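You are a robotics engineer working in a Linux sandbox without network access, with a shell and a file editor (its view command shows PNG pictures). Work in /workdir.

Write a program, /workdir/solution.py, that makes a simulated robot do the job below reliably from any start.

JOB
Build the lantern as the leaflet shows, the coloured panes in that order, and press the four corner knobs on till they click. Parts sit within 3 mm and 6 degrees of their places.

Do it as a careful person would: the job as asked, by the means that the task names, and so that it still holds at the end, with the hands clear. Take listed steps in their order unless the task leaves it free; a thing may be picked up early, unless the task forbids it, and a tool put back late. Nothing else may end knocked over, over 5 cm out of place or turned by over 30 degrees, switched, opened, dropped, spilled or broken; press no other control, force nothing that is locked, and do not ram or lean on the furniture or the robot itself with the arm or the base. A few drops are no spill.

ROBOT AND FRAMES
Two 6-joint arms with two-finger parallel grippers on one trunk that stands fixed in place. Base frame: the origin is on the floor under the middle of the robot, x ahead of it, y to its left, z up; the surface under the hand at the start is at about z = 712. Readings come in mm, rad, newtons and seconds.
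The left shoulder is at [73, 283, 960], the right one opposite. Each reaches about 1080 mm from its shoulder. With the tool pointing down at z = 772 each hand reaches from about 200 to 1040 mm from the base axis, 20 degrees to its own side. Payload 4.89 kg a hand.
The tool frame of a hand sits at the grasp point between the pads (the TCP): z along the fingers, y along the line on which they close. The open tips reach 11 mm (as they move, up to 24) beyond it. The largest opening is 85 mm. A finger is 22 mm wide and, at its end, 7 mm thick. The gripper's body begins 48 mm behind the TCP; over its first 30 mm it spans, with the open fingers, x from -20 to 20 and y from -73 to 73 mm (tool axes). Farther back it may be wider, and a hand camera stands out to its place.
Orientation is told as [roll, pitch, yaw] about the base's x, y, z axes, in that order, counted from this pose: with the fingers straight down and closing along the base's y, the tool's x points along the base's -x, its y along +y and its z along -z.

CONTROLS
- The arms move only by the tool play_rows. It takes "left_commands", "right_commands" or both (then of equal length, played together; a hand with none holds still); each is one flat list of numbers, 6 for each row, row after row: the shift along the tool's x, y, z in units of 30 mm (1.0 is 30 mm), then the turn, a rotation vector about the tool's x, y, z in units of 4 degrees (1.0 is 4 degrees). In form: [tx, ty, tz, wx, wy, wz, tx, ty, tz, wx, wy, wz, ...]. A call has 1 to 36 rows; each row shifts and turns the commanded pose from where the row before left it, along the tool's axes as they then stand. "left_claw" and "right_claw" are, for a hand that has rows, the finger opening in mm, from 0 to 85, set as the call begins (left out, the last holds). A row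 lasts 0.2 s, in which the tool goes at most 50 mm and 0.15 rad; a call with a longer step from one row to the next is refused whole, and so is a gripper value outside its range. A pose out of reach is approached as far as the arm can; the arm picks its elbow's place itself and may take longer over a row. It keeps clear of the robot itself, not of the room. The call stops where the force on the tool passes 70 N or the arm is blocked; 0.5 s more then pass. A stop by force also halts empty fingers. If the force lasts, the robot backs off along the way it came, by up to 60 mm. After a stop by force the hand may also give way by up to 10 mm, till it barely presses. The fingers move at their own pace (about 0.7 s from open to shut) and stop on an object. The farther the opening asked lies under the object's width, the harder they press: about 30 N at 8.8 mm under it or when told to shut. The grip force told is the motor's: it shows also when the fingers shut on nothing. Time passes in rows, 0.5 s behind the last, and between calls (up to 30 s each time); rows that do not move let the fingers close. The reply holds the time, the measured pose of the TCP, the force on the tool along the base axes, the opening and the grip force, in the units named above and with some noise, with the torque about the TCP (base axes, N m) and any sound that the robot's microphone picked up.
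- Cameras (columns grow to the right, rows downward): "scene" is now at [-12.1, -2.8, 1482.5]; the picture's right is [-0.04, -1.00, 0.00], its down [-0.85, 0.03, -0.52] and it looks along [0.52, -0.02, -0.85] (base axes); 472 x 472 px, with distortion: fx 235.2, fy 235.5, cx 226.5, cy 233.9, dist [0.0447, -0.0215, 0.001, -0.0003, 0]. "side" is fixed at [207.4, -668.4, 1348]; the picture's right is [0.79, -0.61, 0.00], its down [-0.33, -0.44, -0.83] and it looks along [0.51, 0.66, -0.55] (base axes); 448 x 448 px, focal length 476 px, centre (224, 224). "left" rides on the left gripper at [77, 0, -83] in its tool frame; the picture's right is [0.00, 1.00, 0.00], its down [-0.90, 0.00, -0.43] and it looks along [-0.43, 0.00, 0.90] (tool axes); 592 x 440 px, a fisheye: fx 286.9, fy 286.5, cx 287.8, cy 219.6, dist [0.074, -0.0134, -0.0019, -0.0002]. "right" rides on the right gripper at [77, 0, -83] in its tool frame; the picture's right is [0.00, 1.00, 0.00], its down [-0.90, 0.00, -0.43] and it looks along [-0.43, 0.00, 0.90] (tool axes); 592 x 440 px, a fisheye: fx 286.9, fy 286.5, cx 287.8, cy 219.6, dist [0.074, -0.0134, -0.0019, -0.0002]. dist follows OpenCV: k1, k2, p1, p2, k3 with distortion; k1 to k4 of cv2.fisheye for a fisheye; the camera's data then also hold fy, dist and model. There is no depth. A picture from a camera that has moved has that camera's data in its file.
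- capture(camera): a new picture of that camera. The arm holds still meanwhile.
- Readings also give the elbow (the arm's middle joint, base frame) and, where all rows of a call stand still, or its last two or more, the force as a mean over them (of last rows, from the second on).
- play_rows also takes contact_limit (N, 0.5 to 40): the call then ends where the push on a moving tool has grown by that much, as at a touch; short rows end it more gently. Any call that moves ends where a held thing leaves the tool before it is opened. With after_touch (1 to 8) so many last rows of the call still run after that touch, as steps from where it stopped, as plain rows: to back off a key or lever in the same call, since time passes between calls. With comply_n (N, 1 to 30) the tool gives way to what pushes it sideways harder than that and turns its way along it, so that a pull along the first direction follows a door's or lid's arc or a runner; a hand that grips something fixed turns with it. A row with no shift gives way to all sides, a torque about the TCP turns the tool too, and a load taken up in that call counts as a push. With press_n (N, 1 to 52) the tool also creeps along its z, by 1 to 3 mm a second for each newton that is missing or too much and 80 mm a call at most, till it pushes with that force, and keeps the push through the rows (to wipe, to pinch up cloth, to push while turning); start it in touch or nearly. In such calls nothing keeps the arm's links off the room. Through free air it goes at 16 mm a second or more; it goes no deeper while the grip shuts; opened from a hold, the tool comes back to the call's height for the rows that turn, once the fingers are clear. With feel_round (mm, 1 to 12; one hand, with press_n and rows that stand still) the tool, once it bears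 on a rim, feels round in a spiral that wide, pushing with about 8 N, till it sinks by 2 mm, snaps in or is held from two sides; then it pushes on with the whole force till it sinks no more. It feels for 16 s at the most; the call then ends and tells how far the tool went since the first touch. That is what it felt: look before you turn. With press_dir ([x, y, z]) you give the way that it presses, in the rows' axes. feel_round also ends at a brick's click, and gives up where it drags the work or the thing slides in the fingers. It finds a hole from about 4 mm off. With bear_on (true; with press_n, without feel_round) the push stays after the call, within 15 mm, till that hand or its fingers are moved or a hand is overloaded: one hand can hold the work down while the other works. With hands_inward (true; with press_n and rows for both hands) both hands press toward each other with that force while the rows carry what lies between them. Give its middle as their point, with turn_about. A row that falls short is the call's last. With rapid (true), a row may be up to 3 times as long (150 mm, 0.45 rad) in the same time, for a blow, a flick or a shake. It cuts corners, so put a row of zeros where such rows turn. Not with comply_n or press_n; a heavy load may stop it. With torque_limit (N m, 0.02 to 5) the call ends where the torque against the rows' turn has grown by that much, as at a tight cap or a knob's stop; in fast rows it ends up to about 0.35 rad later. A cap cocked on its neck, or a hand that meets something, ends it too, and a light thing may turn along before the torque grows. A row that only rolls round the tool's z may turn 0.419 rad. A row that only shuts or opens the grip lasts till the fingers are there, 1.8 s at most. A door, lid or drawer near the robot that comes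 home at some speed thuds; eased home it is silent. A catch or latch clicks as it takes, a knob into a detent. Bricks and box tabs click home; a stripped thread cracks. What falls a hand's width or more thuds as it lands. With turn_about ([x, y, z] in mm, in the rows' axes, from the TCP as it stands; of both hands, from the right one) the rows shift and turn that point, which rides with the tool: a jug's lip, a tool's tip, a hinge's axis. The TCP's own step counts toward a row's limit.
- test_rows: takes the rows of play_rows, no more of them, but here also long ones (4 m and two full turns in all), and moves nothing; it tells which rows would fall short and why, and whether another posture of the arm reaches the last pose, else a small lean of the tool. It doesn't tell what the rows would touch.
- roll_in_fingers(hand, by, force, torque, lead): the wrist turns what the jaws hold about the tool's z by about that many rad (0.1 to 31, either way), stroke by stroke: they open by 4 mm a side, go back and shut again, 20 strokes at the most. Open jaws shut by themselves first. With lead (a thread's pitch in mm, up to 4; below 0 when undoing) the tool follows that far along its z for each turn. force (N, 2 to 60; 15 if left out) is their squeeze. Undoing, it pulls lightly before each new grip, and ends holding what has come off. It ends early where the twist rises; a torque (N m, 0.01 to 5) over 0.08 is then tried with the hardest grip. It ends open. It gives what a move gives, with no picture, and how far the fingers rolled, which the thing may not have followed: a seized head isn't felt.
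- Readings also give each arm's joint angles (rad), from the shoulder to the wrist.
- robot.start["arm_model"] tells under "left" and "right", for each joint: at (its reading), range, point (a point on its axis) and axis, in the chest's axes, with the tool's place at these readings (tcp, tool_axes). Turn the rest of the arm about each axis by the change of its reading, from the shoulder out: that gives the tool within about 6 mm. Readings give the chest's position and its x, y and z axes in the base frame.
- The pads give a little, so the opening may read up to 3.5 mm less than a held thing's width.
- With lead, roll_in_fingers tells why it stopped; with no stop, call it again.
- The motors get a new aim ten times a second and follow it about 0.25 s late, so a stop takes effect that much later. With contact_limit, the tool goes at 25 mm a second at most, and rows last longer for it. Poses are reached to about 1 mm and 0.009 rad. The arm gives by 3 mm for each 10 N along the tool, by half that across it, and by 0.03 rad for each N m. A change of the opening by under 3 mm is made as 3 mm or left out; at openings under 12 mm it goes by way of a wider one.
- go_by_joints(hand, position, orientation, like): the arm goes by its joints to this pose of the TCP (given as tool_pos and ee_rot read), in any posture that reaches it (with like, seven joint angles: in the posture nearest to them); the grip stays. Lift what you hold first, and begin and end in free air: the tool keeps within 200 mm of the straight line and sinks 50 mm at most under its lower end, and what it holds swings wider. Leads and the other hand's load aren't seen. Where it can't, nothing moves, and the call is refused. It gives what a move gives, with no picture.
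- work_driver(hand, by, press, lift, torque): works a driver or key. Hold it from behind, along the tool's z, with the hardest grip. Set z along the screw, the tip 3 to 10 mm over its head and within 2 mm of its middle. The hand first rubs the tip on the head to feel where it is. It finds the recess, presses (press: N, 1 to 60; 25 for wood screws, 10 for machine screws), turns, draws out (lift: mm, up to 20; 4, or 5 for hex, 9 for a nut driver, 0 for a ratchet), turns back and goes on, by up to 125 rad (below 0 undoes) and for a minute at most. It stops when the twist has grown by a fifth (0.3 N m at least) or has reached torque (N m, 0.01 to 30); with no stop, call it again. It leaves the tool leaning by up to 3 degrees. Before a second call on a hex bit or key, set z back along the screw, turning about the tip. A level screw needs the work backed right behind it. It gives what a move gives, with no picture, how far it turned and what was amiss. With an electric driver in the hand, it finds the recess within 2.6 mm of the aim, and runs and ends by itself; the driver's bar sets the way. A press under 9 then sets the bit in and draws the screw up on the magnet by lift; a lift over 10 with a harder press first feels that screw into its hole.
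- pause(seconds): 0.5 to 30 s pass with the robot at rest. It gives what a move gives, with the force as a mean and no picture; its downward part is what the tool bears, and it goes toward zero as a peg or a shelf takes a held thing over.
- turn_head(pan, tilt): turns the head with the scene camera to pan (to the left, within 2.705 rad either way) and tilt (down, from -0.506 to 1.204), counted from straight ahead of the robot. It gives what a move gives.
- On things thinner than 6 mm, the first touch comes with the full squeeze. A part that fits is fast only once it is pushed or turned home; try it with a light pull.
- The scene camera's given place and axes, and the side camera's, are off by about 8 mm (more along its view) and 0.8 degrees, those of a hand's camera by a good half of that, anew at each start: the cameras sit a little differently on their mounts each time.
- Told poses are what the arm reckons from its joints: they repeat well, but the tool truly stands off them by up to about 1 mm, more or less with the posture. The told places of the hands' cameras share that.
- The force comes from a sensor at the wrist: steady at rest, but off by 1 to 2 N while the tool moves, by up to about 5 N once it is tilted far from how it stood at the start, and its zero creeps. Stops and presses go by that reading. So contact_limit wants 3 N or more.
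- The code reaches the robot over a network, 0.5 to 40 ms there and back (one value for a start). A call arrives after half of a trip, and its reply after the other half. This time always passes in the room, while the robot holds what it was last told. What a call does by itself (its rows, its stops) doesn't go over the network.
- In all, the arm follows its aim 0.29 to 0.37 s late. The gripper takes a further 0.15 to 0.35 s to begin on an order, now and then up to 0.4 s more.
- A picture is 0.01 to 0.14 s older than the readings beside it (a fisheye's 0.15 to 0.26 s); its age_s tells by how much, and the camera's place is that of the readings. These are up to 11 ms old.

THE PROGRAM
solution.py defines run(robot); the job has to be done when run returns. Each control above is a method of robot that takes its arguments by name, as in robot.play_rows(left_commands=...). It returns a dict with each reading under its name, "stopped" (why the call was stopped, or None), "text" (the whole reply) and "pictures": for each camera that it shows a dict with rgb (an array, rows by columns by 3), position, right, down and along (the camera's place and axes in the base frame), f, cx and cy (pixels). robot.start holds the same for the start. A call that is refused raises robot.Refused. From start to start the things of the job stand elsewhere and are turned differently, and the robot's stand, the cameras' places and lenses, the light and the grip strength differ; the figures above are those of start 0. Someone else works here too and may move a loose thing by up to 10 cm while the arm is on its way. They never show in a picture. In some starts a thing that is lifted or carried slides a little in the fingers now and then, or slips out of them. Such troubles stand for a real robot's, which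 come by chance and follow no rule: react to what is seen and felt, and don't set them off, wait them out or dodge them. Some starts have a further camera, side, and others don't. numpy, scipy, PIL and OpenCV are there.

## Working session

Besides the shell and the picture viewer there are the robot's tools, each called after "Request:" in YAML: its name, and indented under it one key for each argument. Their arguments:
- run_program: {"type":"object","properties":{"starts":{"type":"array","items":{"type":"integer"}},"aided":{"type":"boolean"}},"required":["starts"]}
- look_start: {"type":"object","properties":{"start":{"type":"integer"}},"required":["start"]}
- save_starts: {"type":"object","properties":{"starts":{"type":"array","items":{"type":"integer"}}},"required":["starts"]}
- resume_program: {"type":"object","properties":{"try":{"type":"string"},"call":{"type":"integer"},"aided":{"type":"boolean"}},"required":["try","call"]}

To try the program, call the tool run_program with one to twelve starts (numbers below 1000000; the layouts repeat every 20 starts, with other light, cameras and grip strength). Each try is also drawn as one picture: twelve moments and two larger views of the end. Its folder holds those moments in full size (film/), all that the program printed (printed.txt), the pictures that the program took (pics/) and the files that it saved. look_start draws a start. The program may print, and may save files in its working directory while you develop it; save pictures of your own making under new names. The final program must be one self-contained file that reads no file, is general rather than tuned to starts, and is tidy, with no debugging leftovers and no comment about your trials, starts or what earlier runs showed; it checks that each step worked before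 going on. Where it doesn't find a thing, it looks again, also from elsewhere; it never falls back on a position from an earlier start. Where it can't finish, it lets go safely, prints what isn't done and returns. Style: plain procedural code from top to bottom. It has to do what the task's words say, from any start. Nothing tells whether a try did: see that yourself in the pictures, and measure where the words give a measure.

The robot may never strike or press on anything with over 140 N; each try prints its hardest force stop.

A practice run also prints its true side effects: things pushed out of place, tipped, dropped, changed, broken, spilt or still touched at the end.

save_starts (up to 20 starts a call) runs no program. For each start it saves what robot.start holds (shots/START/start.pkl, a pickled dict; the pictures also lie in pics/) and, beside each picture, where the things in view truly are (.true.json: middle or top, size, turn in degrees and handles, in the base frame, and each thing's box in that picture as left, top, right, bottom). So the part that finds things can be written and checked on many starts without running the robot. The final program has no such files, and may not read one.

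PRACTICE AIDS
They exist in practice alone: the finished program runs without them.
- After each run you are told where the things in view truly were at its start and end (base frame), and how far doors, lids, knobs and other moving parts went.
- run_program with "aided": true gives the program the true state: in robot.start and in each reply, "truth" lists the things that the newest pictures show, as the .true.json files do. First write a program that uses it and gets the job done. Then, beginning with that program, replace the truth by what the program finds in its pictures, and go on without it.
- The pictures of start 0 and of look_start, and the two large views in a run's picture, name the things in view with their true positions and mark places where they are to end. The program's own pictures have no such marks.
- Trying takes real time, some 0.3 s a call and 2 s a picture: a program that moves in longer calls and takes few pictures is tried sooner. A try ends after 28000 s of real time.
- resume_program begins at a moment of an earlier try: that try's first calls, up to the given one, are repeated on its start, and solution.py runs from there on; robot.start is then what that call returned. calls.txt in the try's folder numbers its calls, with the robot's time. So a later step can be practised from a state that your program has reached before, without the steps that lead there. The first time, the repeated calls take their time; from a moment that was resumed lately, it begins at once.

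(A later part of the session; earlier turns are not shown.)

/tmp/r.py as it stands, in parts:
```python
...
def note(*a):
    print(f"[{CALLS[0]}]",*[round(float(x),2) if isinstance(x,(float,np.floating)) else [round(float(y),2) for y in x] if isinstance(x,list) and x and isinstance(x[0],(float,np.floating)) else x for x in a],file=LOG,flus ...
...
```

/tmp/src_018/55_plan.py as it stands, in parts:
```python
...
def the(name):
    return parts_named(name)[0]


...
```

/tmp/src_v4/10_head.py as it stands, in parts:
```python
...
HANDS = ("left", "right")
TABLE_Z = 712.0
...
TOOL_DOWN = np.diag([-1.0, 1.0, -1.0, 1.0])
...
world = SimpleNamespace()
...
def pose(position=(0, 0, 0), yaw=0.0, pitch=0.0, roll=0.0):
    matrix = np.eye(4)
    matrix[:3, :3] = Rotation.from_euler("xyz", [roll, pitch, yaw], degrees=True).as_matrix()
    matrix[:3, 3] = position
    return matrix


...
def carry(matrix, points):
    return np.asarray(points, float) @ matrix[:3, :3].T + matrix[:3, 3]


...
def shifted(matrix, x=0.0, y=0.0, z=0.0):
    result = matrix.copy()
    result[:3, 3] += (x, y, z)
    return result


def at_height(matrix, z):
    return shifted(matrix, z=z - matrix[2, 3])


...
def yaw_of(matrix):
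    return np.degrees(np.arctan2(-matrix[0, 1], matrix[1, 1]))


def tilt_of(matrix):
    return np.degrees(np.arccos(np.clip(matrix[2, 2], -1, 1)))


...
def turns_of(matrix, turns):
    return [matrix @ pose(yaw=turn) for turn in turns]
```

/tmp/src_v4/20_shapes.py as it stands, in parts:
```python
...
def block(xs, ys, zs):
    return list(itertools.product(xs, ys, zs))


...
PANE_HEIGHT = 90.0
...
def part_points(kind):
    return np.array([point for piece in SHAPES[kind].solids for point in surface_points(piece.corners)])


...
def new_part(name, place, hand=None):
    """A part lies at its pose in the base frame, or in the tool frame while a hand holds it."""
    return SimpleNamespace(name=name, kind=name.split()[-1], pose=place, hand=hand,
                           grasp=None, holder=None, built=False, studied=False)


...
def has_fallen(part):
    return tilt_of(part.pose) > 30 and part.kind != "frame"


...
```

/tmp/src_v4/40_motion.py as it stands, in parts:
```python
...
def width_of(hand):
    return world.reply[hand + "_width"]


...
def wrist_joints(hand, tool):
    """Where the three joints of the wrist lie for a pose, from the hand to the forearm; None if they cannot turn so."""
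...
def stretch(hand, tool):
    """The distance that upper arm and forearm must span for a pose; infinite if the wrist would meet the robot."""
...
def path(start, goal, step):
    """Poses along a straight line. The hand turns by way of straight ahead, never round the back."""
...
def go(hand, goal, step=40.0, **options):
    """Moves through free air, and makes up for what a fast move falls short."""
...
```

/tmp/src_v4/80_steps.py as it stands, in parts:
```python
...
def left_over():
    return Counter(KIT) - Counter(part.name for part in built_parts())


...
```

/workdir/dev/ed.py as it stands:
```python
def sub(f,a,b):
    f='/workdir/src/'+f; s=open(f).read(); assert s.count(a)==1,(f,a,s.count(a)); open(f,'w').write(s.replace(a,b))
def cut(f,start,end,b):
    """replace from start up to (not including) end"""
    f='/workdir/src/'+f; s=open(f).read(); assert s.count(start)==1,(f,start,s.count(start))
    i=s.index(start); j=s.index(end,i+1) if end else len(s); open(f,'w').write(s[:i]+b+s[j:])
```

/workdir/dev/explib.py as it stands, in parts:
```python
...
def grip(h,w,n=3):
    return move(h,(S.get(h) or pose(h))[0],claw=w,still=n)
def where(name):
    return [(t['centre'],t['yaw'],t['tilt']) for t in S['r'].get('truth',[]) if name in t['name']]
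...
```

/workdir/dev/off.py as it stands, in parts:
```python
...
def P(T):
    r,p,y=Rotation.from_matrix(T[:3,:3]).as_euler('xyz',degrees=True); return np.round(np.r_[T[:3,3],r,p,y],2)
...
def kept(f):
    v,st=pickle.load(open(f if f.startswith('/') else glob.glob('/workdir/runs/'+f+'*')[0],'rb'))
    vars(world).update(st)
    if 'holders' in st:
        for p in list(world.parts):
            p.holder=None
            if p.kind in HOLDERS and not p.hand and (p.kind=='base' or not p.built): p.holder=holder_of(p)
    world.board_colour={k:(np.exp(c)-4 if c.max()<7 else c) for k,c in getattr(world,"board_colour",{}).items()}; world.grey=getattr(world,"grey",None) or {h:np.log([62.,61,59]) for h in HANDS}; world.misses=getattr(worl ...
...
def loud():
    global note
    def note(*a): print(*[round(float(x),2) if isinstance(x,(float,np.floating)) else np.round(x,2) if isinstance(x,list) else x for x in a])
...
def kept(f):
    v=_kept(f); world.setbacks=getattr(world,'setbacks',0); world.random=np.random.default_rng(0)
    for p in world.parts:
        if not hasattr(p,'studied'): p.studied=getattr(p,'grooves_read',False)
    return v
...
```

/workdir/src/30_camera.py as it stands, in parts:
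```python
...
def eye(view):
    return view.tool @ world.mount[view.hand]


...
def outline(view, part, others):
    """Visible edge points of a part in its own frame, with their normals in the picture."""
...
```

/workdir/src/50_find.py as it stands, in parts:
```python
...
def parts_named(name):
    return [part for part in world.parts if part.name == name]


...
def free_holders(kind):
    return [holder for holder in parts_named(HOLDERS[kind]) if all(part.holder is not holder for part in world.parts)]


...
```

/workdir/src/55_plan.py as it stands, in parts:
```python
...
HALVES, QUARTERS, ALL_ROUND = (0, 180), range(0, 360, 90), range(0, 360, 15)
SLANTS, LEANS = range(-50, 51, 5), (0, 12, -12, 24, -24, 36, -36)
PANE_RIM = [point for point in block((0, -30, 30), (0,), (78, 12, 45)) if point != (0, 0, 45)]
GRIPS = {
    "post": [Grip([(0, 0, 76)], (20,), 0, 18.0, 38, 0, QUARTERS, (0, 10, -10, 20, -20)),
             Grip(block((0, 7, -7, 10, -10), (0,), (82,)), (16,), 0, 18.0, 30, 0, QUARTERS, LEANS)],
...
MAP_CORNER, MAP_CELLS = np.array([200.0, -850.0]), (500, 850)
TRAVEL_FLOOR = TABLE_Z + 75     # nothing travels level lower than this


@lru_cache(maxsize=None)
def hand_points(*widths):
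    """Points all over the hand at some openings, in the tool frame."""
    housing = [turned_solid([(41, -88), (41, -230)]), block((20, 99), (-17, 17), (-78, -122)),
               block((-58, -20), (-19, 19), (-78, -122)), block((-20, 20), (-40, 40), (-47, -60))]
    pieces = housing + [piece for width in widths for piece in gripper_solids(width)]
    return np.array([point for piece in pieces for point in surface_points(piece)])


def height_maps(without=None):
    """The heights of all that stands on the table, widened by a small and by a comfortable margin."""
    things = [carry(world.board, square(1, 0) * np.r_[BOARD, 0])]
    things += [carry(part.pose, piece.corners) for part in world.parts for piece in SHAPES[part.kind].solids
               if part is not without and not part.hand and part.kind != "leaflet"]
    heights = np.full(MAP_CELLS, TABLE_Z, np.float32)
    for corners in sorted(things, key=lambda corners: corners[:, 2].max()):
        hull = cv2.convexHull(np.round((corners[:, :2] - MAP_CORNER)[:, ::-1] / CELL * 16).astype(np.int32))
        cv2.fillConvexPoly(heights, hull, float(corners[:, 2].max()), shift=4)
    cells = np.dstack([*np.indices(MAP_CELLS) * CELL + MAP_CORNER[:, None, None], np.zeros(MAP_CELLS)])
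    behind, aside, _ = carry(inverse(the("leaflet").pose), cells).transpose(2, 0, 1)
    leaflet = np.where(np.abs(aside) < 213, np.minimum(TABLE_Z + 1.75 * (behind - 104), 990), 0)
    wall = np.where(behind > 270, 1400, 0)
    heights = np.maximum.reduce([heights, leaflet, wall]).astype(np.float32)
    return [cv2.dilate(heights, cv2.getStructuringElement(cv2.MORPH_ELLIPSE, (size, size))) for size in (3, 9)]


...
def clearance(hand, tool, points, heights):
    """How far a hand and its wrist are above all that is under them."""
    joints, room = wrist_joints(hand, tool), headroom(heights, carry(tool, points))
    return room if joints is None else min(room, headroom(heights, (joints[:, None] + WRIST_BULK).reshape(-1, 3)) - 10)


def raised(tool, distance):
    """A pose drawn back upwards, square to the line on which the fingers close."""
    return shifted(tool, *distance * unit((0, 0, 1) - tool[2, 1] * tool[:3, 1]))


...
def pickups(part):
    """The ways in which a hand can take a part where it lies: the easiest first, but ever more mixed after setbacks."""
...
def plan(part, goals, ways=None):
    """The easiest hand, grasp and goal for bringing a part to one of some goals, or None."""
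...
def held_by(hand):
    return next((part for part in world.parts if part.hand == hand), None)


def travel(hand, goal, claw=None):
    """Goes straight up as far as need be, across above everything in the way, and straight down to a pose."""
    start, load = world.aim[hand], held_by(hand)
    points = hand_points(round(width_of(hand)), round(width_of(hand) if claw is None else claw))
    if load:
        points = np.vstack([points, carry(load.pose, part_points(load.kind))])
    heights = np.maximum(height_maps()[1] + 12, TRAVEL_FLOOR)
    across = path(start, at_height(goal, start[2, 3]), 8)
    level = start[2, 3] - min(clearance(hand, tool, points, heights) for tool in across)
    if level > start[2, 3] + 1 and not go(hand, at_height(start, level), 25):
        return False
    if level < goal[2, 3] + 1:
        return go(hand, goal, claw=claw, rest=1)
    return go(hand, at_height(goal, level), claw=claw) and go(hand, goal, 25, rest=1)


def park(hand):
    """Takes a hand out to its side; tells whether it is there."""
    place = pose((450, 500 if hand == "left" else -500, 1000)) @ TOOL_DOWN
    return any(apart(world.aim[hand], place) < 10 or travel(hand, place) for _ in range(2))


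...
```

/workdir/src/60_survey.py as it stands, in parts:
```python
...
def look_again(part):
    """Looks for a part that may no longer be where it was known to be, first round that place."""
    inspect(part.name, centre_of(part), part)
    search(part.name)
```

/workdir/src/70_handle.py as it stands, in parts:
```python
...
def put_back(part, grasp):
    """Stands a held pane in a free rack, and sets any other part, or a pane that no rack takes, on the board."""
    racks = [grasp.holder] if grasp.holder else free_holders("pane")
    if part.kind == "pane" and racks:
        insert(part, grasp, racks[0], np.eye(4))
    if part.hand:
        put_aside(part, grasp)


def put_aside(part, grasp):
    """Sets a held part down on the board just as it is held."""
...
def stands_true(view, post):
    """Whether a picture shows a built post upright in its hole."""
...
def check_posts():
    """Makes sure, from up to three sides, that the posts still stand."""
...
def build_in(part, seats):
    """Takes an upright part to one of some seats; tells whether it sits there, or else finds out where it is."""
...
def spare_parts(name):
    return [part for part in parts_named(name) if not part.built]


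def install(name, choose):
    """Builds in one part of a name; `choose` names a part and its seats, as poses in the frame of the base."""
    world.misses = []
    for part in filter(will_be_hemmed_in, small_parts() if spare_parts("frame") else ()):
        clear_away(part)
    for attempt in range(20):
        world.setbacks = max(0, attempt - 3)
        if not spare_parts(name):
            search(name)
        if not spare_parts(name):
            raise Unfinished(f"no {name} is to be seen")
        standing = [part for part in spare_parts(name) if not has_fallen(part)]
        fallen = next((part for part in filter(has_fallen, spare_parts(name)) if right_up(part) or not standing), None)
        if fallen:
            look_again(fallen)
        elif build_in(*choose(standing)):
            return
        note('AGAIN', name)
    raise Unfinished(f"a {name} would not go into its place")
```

View /workdir/runs/072_start229/film.png

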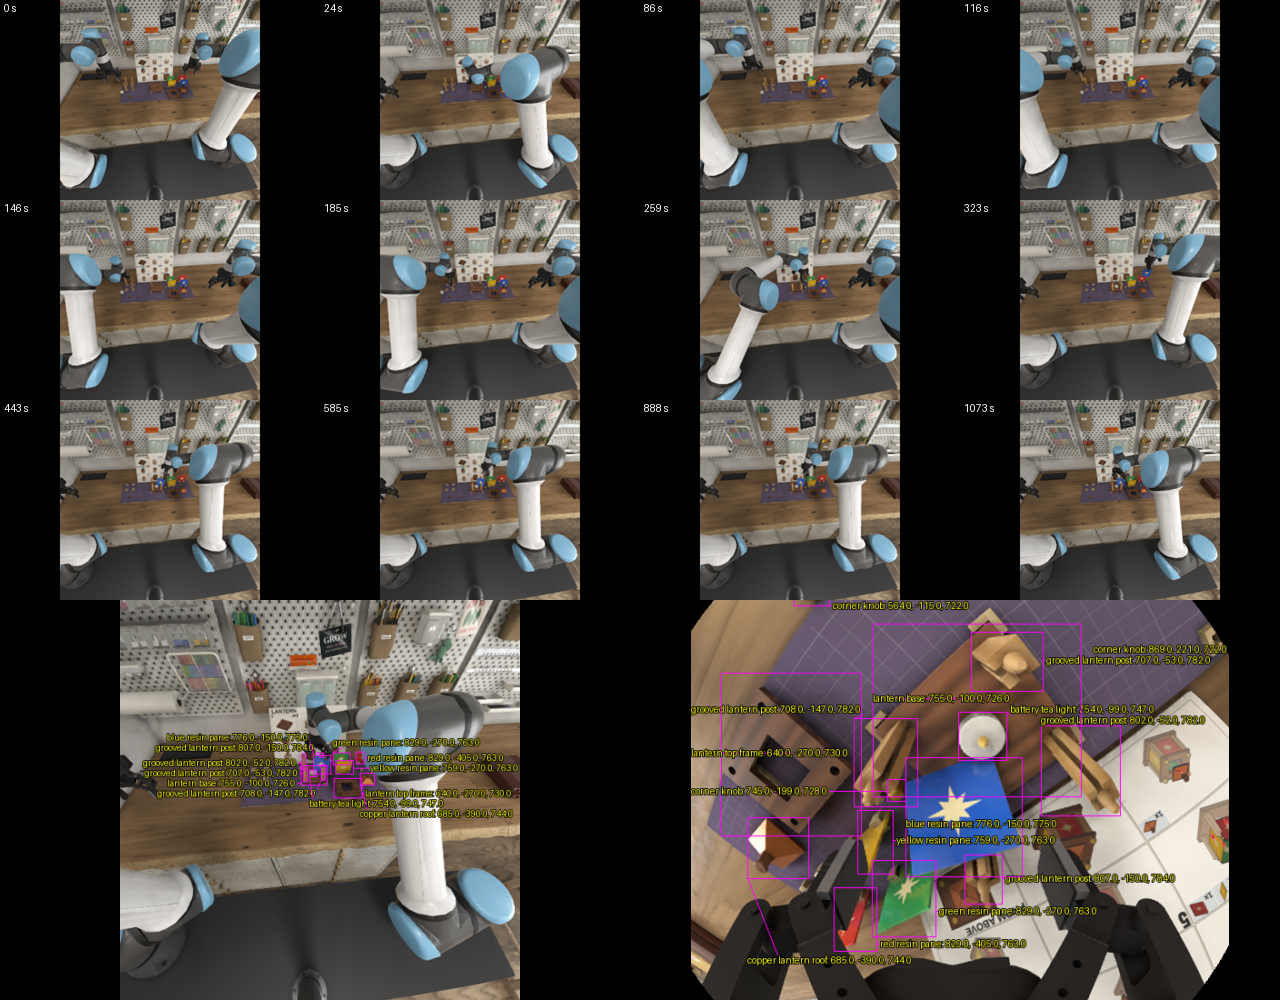

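```bash
cd /workdir && sed -n 405,416p runs/072_start222/calls.txt; ls runs/072_start222/film; cat > /tmp/v5.py <<'P'
exec(open('/workdir/dev/off.py').read())
loud()
v=kept('072_start229/k209_blue_pane_i2')
for p in parts_named('blue pane'): world.parts.remove(p)
p=new_part('blue pane',pose((757.9,-144.7,732.9),-110.2,-0.6,-24.7)); world.parts.append(p)
print('standing',len(pickups(p)))
has_fallen=lambda part: tilt_of(part.pose)>(10 if part.kind=='pane' else 30) and part.kind!='frame'
w=pickups(p); print('fallen',len(w),[(x.hand,round(x.cost),x.grip.width,P(p.pose@x.tool@TOOL_DOWN)) for x in w[:4]])
seats = turns_of(np.eye(4), HALVES) + turns_of(pose((0, 0, PANE_HEIGHT), roll=180), HALVES)
goals=[r.pose@s for r in free_holders('pane') for s in seats]; g=plan(p,goals); print(g and (g.cost,P(p.pose@g.tool@TOOL_DOWN),P(goals[g.goal]@g.tool@TOOL_DOWN)))
v=kept('072_start222/k410_blue_pane_i2'); print(v.hand,P(v.tool@TOOL_DOWN),{h:P(world.aim[h]@TOOL_DOWN) for h in HANDS}, wrist_joints('right',v.tool), world.shoulder)
t=pose((786.6,-384.1,809.7),103,42.7,22.8)@TOOL_DOWN; t=raised(t,65); print(wrist_joints('right',t),stretch('right',t),yaw_of(t))
for q in path(v.tool,at_height(t,v.tool[2,3]),40): j=wrist_joints('right',q); print(P(q@TOOL_DOWN),None if j is None else j.ravel().round(),round(stretch('right',q),0))
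P
python3 /tmp/v5.py
```

```text
405 1139.2 s capture
406 1142.2 s play_rows
407 1143.5 s play_rows
408 1143.5 s capture
409 1146.5 s play_rows
410 1146.6 s capture
411 1180.5 s play_rows
412 1182.2 s play_rows
413 1186.4 s play_rows
414 1186.5 s capture
415 1189.4 s play_rows
416 1189.5 s capture
00_0s.png
01_74s.png
02_131s.png
03_206s.png
04_324s.png
05_599s.png
06_882s.png
07_1180s.png
08_1523s.png
09_1895s.png
10_2352s.png
11_2862s.png
standing 0
fallen 184 [('right', 12, 3.0, array([ 781.1 , -184.43,  810.38,   24.7 ,    0.  ,   69.52])), ('right', 12, 3.0, array([ 781.2 , -185.19,  811.17,   24.78,   -4.54,   67.43])), ('right', 12, 3.0, array([ 781.18, -186.05,  811.77,   25.03,   -9.08,   65.31])), ('right', 13, 3.0, array([ 781.05, -186.96,  812.2 ,   25.46,  -13.6 ,   63.14]))]
(np.float64(11.889606599690586), array([ 781.1 , -184.43,  810.38,   24.7 ,    0.  ,   69.52]), array([ 759.37, -435.78,  802.94,    0.  ,   -0.66,   89.73]))
right [ 777.88 -407.47  870.92   -0.19   -7.93  -64.65] {'left': array([448.3, 500. , 997.8,   0. ,   0. ,   0. ]), 'right': array([ 778.34, -408.03,  870.  ,    0.  ,   -8.  ,  -64.74])} [[ 764.32 -376.98 1110.61]
 [ 665.42 -364.04 1103.37]
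 [ 648.04 -496.91 1103.37]] {'left': array([ 60.1, 420. , 960. ]), 'right': array([  60.1, -420. ,  960. ])}
[[ 862.43 -216.53 1035.96]
 [ 771.12 -224.38 1075.97]
 [ 782.59 -357.89 1075.97]] 734.3731284956197 87.08862873715182
[ 777.88 -407.47  870.92   -0.19   -7.93  -64.65] [ 764. -377. 1111.  665. -364. 1103.  648. -497. 1103.] 610.0
[ 778.85 -406.67  870.92    0.37   -6.05  -59.03] [ 764. -386. 1112.  666. -371. 1104.  647. -504. 1104.] 610.0
[ 779.82 -405.87  870.92    0.94   -4.17  -53.39] [ 766. -394. 1112.  668. -379. 1106.  647. -511. 1106.] 612.0
[ 780.79 -405.07  870.92    1.51   -2.3   -47.73] [ 770. -402. 1113.  671. -386. 1108.  649. -518. 1108.] 615.0
[ 781.77 -404.27  870.92    2.1    -0.43  -42.05] [ 774. -410. 1113.  676. -392. 1110.  653. -524. 1110.] 620.0
[ 782.74 -403.47  870.92    2.68    1.44  -36.36] [ 781. -416. 1113.  683. -398. 1113.  658. -530. 1113.] 627.0
[ 783.71 -402.67  870.92    3.28    3.3   -30.64] [ 789. -422. 1112.  690. -403. 1116.  665. -535. 1116.] 635.0
[ 784.68 -401.87  870.92    3.89    5.16  -24.91] [ 797. -426. 1111.  700. -407. 1118.  674. -539. 1118.] 645.0
[ 785.65 -401.06  870.92    4.52    7.02  -19.15] [ 807. -429. 1110.  710. -410. 1121.  684. -541. 1121.] 656.0
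[ 786.62 -400.26  870.92    5.15    8.87  -13.37] [ 818. -430. 1109.  721. -411. 1124.  695. -543. 1124.] 667.0
[ 787.6  -399.46  870.92    5.81   10.72   -7.57] [ 829. -430. 1107.  732. -411. 1127.  707. -543. 1127.] 680.0
[ 788.57 -398.66  870.92    6.48   12.57   -1.75] [ 840. -428. 1106.  744. -410. 1129.  720. -542. 1129.] 692.0
[ 789.54 -397.86  870.92    7.16   14.41    4.1 ] [ 851. -424. 1103.  756. -407. 1131.  733. -539. 1131.] 704.0
[ 790.51 -397.06  870.92    7.87   16.25    9.98] [ 862. -418. 1101.  768. -402. 1132.  746. -535. 1132.] 717.0
[ 791.48 -396.26  870.92    8.6    18.08   15.89] [ 873. -411. 1098.  780. -396. 1133.  759. -529. 1133.] 728.0
[ 792.46 -395.46  870.92    9.36   19.9    21.82] [ 883. -402. 1095.  791. -389. 1133.  772. -521. 1133.] 739.0
[ 793.43 -394.66  870.92   10.14   21.72   27.79] [ 891. -391. 1092.  800. -380. 1132.  783. -513. 1132.] 749.0
[ 794.4  -393.85  870.92   10.95   23.53   33.79] [ 899. -379. 1089.  809. -369. 1131.  794. -502. 1131.] 758.0
[ 795.37 -393.05  870.92   11.79   25.33   39.83] [ 905. -366. 1085.  816. -358. 1130.  803. -491. 1130.] 765.0
[ 796.34 -392.25  870.92   12.67   27.12   45.91] [ 909. -352. 1081.  821. -345. 1127.  811. -479. 1127.] 771.0
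[ 797.31 -391.45  870.92   13.59   28.9    52.03] [ 912. -337. 1077.  824. -332. 1124.  816. -465. 1124.] 775.0
[ 798.29 -390.65  870.92   14.54   30.68   58.2 ] [ 913. -321. 1072.  826. -318. 1121.  820. -451. 1121.] 777.0
[ 799.26 -389.85  870.92   15.55   32.44   64.41] [ 912. -305. 1068.  825. -303. 1117.  822. -437. 1117.] 778.0
[ 800.23 -389.05  870.92   16.6    34.19   70.68] [ 909. -289. 1063.  821. -289. 1112.  821. -423. 1112.] 776.0
[ 801.2  -388.25  870.92   17.71   35.92   77.01] [ 903. -273. 1058.  816. -274. 1106.  818. -408. 1106.] 772.0
[ 802.17 -387.44  870.92   18.88   37.65   83.4 ] [ 896. -258. 1052.  808. -261. 1100.  813. -394. 1100.] 766.0
[ 803.14 -386.64  870.92   20.11   39.35   89.85] [ 887. -243. 1047.  798. -247. 1093.  805. -381. 1093.] 758.0
[ 804.12 -385.84  870.92   21.42   41.03   96.39] [ 875. -229. 1041.  786. -235. 1084.  795. -369. 1084.] 747.0
[ 805.09 -385.04  870.92   22.8    42.7   103.  ] [ 862. -217. 1035.  771. -224. 1075.  783. -358. 1075.] 734.0
```

```bash
cd /workdir && python3 - <<'P'
import cv2,numpy as np
ims=[cv2.imread(f'runs/072_start222/film/{n}.png') for n in ('06_882s','07_1180s','08_1523s')]
print([i.shape for i in ims])
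cv2.imwrite('view/a.png',np.hstack([cv2.resize(i,None,fx=1.3,fy=1.3) for i in ims]))
P
awk -F'[][]' '$2>=330 && $2<=460' runs/072_start222/log.txt | grep -v stray | cut -c1-220; grep -l "leant" runs/*/log.txt | head; grep -h "leant" runs/*/log.txt | cut -c1-200 | head
```

```text
[(400, 640, 3), (400, 640, 3), (400, 640, 3)]
[375] found blue pane 0.47 [ 767.9 -429.7  718.     2.4   -0.1   78.4]
[375] TRUE blue pane [769.0, -430.0, 761.0] -93.0 163 EST [ 769.75 -430.15  762.95]
[375]    tilt 2.38
[375] AGAIN blue pane
[383] found blue pane 0.39 [ 777.5 -385.1  811.2  162.2  -12.4   94. ]
[410] found blue pane 0.78 [ 782.5 -431.5  804.2  163.4    0.6  -93.1]
[410] TRUE blue pane [769.0, -430.0, 761.0] -93.0 163 EST [ 769.73 -430.37  761.11]
[410]    tilt 163.4
[410] AGAIN blue pane
[410] take blue pane right 37.5 [ 786.6 -384.1  809.7   22.8   42.7  103. ] -> [ 710.5 -499.6  812.9    0.    45.6  -90.1]
[412]   !! stopped in row 6 (right hand): the arm was blocked; the commanded pose is now the measured one {'the right forearm leant on something, up to 36 N': ''}
[412] MISS right [ 10.12  19.32  17.84 -42.43 -44.74 125.8 ] stopped in row 6 (right hand): the arm was blocked; the commanded pose is now the measured one
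[459] found blue pane 0.79 [ 782.5 -430.7  803.7  163.1   -0.3  -92.7]
[459] TRUE blue pane [769.0, -430.0, 761.0] -93.0 163 EST [ 769.47 -430.33  760.6 ]
[459]    tilt 163.14
[459] AGAIN blue pane
[459] NOWAY blue pane [ 782.5 -430.7  803.7  163.1   -0.3  -92.7]
runs/020_start2/log.txt
runs/072_start222/log.txt
[238]   !! stopped in row 3 (left hand): the force on the tool passed its limit at 111 N (the readings are from after the stop) (hand on the other arm); the comm {'the left wrist leant on something, u
[244]   !! stopped in row 3 (left hand): the force on the tool passed its limit at 103 N (the readings are from after the stop) (hand on the other arm); the comm {'the left wrist leant on something, u
[412]   !! stopped in row 6 (right hand): the arm was blocked; the commanded pose is now the measured one {'the right forearm leant on something, up to 36 N': ''}
```

View /workdir/view/a.png

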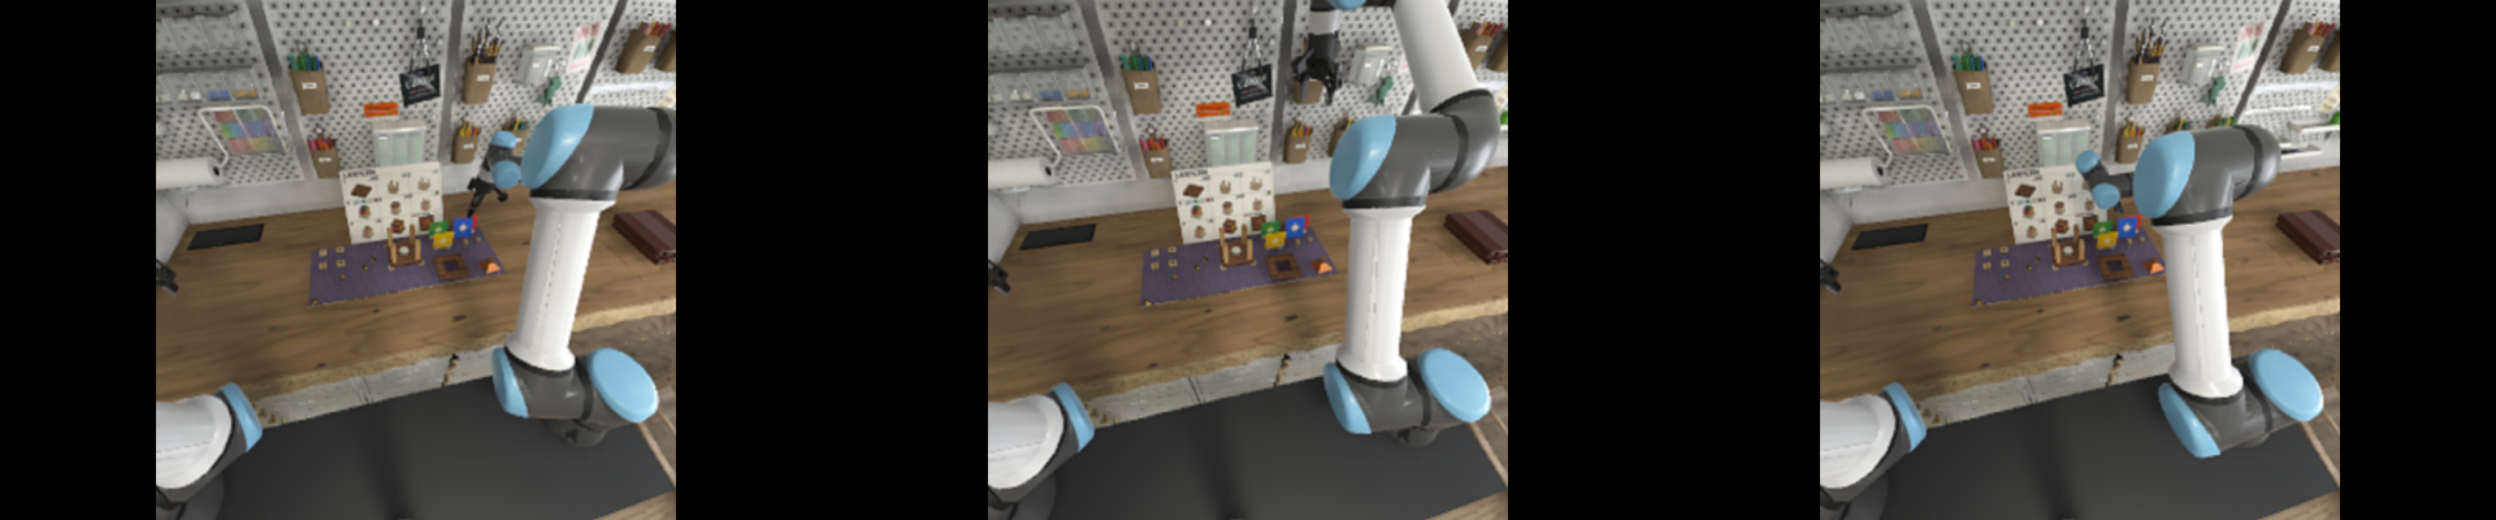

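```bash
cd /workdir && cp -r src dev/src_v5 && python3 - <<'P'
exec(open('dev/ed.py').read())
sub('20_shapes.py','''    return tilt_of(part.pose) > 30 and part.kind != "frame"''','''    return tilt_of(part.pose) > (10 if part.kind == "pane" else 30) and part.kind != "frame"''')
sub('55_plan.py','''if point != (0, 0, 45)]
''','''if point != (0, 0, 45)]
PANE_RIM += block((-37, 37), (0,), (83, 7))
''')
sub('55_plan.py','''TRAVEL_FLOOR = TABLE_Z + 75     # nothing travels level lower than this
''','''TRAVEL_FLOOR = TABLE_Z + 75     # nothing travels level lower than this
LEAFLET_TOP, WALL_TOP = 990.0, 9000.0
''')
sub('55_plan.py','''1.75 * (behind - 104), 990), 0)
    wall = np.where(behind > 270, 1400, 0)''','''1.75 * (behind - 104), LEAFLET_TOP), 0)
    wall = np.where(behind > 270, WALL_TOP, 0)''')
cut('55_plan.py','def travel(','def park(','''def safe_level(hand, route, points, heights):
    """The lowest height at which a hand gets along a route of poses above all that is in the way."""
    route = [at_height(tool, TRAVEL_FLOOR) for tool in route]
    poses = [tool for start, end in zip(route, route[1:]) for tool in path(start, end, 8)]
    return TRAVEL_FLOOR - min(clearance(hand, tool, points, heights) for tool in poses)


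def travel(hand, goal, claw=None):
    """Goes straight up as far as need be, across above everything in the way, and straight down to a pose.

    A hand that would swing into the wall behind the table does its turning further away from it.
    """
    start, load = world.aim[hand], held_by(hand)
    points = hand_points(round(width_of(hand)), round(width_of(hand) if claw is None else claw))
    if load:
        points = np.vstack([points, carry(load.pose, part_points(load.kind))])
    heights = np.maximum(height_maps()[1] + 12, TRAVEL_FLOOR)
    detour, level = [], safe_level(hand, [start, goal], points, heights)
    if level > WALL_TOP / 2:
        detour = [shifted(end, x=min(0, the("leaflet").pose[0, 3] - 40 - end[0, 3])) for end in (start, goal)]
        level = safe_level(hand, [start, *detour, goal], points, np.minimum(heights, LEAFLET_TOP + 12))
        note('DETOUR', hand, level)
    if level > start[2, 3] + 1 and not go(hand, at_height(start, level), 25):
        return False
    if not all(go(hand, at_height(tool, level)) for tool in detour):
        return False
    if level < goal[2, 3] + 1:
        return go(hand, goal, claw=claw, rest=1)
    return go(hand, at_height(goal, level), claw=claw) and go(hand, goal, 25, rest=1)


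''')
sub('70_handle.py','''    if part.hand:
        put_back(part, grasp)
    look_again(part)
    return False
''','''    refused = part.hand is not None
    if refused:
        put_back(part, grasp)
    look_again(part)
    if refused and part.kind in ("pane", "frame"):
        check_posts()
    return False
''')
sub('70_handle.py','''    """Builds in one part of a name; `choose` names a part and its seats, as poses in the frame of the base."""
''','''    """Builds in one part of a name, unless a post turns out to need seeing to first.

    `choose` names a part and its seats, as poses in the frame of the base.
    """
''')
sub('70_handle.py','''        elif build_in(*choose(standing)):
''','''        elif build_in(*choose(standing)) or (name != "post" and spare_parts("post")):
''')
P
grep -n "has_fallen" src/*.py | cut -c1-170; grep -n "def block" -A4 src/20_shapes.py; cat src/60_survey.py | sed -n '/^def add_missing/,$p'
```

```text
src/20_shapes.py:212:def has_fallen(part):
src/50_find.py:232:    if has_fallen(part):
src/50_find.py:282:    if has_fallen(part) and any(max(depth_in(part, other), depth_in(other, part)) > 4.2 for other in built_parts()):
src/50_find.py:285:    margin = 0 if has_fallen(part) else 3
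src/50_find.py:309:            if part.kind in HOLDERS and not has_fallen(part):
src/55_plan.py:104:    return (FALLEN_GRIPS if has_fallen(part) else GRIPS)[part.kind]
src/55_plan.py:120:        tipped = np.degrees(np.arctan2(up[0], up[2])) if has_fallen(part) else 0
src/55_plan.py:161:    rise = 50 if has_fallen(part) or part.kind in ("knob", "roof") else 135
src/60_survey.py:146:        if again and has_fallen(part) and apart(centre_of(part), place) > 55:
src/70_handle.py:98:        grasp.views, fallen = [look(grasp.hand)], has_fallen(part)
src/70_handle.py:101:        if not there or has_fallen(part) != fallen:
src/70_handle.py:150:        if (evidence(views[1:], part) > 0.15 and measure_loose(views, part, 3)) or has_fallen(part):
src/70_handle.py:624:        standing = [part for part in spare_parts(name) if not has_fallen(part)]
src/70_handle.py:625:        fallen = next((part for part in filter(has_fallen, spare_parts(name)) if right_up(part) or not standing), None)
17:def block(xs, ys, zs):
18-    return list(itertools.product(xs, ys, zs))
19-
20-
21:def block_edges(corners):
22-    return [(a, b) for a, b in itertools.combinations(corners, 2) if np.sum(np.not_equal(a, b)) == 1]
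23-
24-
25-def turned_solid(profile, inset=0.0):
def add_missing(name, views):
    if is_missing(name):
        adopt(candidates(views, name, (world.board, BOARD - 8) if name == "post" else work_area()), 0.27)


def nearest_hand(point):
    return min(HANDS, key=lambda hand: np.linalg.norm(point - world.shoulder[hand]))


def inspect(name, place, doubted=None, again=True):
    """Looks closely, from three sides, at a place where a part may lie in any attitude.

    A known part that is in doubt counts as an obstacle until the pictures are taken, and is forgotten then.
    """
    floor = lantern_top() if place[2, 3] > UP_HIGH else BOARD_Z
    spot = at_height(place, np.clip(place[2, 3], floor + 10, floor + 30))[:3, 3]
    hand, height = nearest_hand(spot), floor + (152 if name.split()[-1] in HOLDERS else 127)
    yaws = bearing(hand, spot) + world.random.uniform(-20, 20) + np.array([70, 0, -70])
    views = [view for yaw in yaws if (view := look_at(hand, spot, yaw, height, 8, yaw, 24))]
    world.parts = [part for part in world.parts if part is not doubted]
    known = len(parts_named(name))
    for i, view in enumerate(views): keep(f'{name}_i{i}', view)
    if len(views) > 1:
        find_close(views, name, (pose(spot, yaw_of(world.board)), np.array([130, 130])))
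    for part in parts_named(name)[known:]:
        if again and has_fallen(part) and apart(centre_of(part), place) > 55:
            inspect(name, centre_of(part), part, False)


def search(name):
    """Looks over the table, from ever different places, until all parts of a name are known."""
    for stance in OVERVIEWS:
        if is_missing(name):
            for hand in HANDS:
                call_up(hand)
            views = overview(*stance)
            for i, view in enumerate(views): keep(f'{name}_o{i}', view)
            for other in KIT:
                add_missing(other, views)
            for place, _ in stray_patches(views, name, work_area())[:5]:
                if is_missing(name):
                    inspect(name, place)


def look_again(part):
    """Looks for a part that may no longer be where it was known to be, first round that place."""
    inspect(part.name, centre_of(part), part)
    search(part.name)
```

```bash
cd /workdir && python3 - <<'P'
exec(open('dev/ed.py').read())
sub('70_handle.py','''(name != "post" and spare_parts("post")):''','''(name != "post" and "post" in left_over()):''')
P
cat > /tmp/v6.py <<'P'
exec(open('/workdir/dev/off.py').read())
loud()
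v=kept('072_start222/k410_blue_pane_i2')
for p in parts_named('blue pane'): world.parts.remove(p)
p=new_part('blue pane',pose((782.5,-430.7,803.7),-92.7,-0.3,163.1)); world.parts.append(p)
t=time.time(); w=pickups(p); print('fallen',len(w),round(time.time()-t,1),[(x.hand,round(x.cost),x.grip.width,P(p.pose@x.tool@TOOL_DOWN)) for x in w[:3]])
seats = turns_of(np.eye(4), HALVES) + turns_of(pose((0, 0, PANE_HEIGHT), roll=180), HALVES)
goals=[r.pose@s for r in free_holders('pane') for s in seats]; g=plan(p,goals); print(g and (g.cost,P(p.pose@g.tool@TOOL_DOWN),P(goals[g.goal]@g.tool@TOOL_DOWN)))
width_of=lambda h:85
def go(h,goal,step=40,**k):
    print('go',P(goal@TOOL_DOWN),'max stretch',round(max(stretch(h,q) for q in path(world.aim[h],goal,20)))); world.aim[h]=goal; return True
travel('right',raised(pose((786.6,-384.1,809.7),103,42.7,22.8)@TOOL_DOWN,65),20)
note=lambda *a:None
for f in sorted(glob.glob('/workdir/runs/072_start2[23]*/k*_pane_c.pkl'))[::2]:
    v=kept(f); out=[]
    for post in parts_named('post'):
        n=len(outline(v,post,world.parts)[0]); out.append((n,int(stands_true(v,post))))
    print(f[14:],out)
P
python3 /tmp/v6.py; grep -h final runs/06[2-5]_start*/log.txt | sed 's/(.\(base\|ligh\|knob\|roof\|fram\|blue\|gree\|yell\|red \).[^)]*),\? \?//g' | cut -c1-150
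```

```text
fallen 48 1.4 [('right', 21, 3.0, array([ 784.51, -393.11,  804.28,   16.96,    4.78,   88.67])), ('right', 21, 3.0, array([ 784.6 , -395.29,  804.92,   17.15,   -9.56,   84.27])), ('right', 22, 3.0, array([ 784.74, -392.31,  804.92,   17.15,    9.56,   90.14]))]
(np.float64(20.938238697624925), array([ 784.51, -393.11,  804.28,   16.96,    4.78,   88.67]), array([ 710.54, -489.67,  808.49,    0.  ,    4.69,  -90.11]))
DETOUR right 871.65
go [ 778.34 -408.03  871.65    0.     -8.    -64.74] max stretch 610
go [ 664.07 -408.03  871.65    0.     -8.    -64.74] max stretch 610
go [ 664.07 -385.04  871.65   22.8    42.7   103.  ] max stretch 646
go [ 805.09 -385.04  872.01   22.8    42.7   103.  ] max stretch 734
072_start221/k313_blue_pane_c.pkl [(258, 1), (322, 0), (419, 1), (413, 1)]
072_start221/k556_yellow_pane_c.pkl [(413, 1), (239, 1), (333, 1), (258, 1)]
072_start224/k241_blue_pane_c.pkl [(257, 1), (292, 0), (411, 1), (392, 1)]
072_start224/k318_yellow_pane_c.pkl [(411, 1), (263, 1), (256, 1), (315, 1)]
072_start227/k304_blue_pane_c.pkl [(348, 1), (256, 1), (408, 1), (407, 1)]
072_start227/k505_yellow_pane_c.pkl [(244, 1), (407, 1), (336, 1), (256, 1)]
072_start228/k188_blue_pane_c.pkl [(458, 1), (313, 0), (413, 1), (257, 1)]
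072_start228/k400_yellow_pane_c.pkl [(318, 1), (241, 1), (256, 1), (411, 1)]
072_start234/k219_blue_pane_c.pkl [(310, 0), (256, 1), (407, 1), (468, 1)]
072_start234/k270_yellow_pane_c.pkl [(206, 1), (409, 1), (256, 1), (322, 1)]
072_start236/k375_blue_pane_c.pkl [(309, 1), (259, 1), (409, 1), (345, 1)]
072_start236/k425_yellow_pane_c.pkl [(206, 1), (411, 1), (267, 1), (314, 1)]
[506] final [('post', [0.7]), ('post', [0.55, 0.64]), ('post', [0.53, 0.6]), ('post', [0.78])]
[613] final [('post', [0.74]), ('post', [0.78, 0.62]), ('post', [0.76]), ('post', [0.78, 0.73]), ]
[506] final [('post', [0.71]), ('post', [0.72, 0.55]), ('post', [0.72, 0.58]), ('post', [0.72]), ]
[991] final [('post', [0.73]), ('post', [0.76, 0.66]), ('post', [0.73, 0.62]), ('post', [0.76]), ]
[775] final [('post', [0.77, 0.58]), ('post', [0.77]), ('post', [0.67]), ('post', [0.81, 0.75]), ]
[730] final [('post', [0.68]), ('post', [0.75, 0.68]), ('post', [0.84, 0.8]), ('post', [0.83]), ]
[705] final [('post', [0.75]), ('post', [0.79, 0.74]), ('post', [0.78, 0.7]), ('post', [0.77]), ]
[790] final [('post', [0.47, 0.57]), ('post', [0.82]), ('post', [0.66]), ('post', [0.53, 0.68]), ]
[623] final [('post', [0.59]), ('post', [0.78]), ('post', [0.76, 0.66]), ('post', [0.71, 0.66]), ]
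[653] final [('post', [0.81, 0.7]), ('post', [0.74]), ('post', [0.79, 0.64]), ('post', [0.79]), ]
```

```bash
cd /workdir && python3 dev/final.py solution.py | grep -v shadows; cp solution.py dev/final_v6.py; grep -n -E "note\(|keep\(|mark\(|truth|pickle|open\(" solution.py; python3 -m pyflakes solution.py 2>&1 | head; md5sum solution.py
```

```text
unused top: {'run', '_'}
2211 lines; over 120: 0 over 130: 0 max 120
python3.13: No module named pyflakes
8ca032d666b765e3eccae4303ee353dd  solution.py
```

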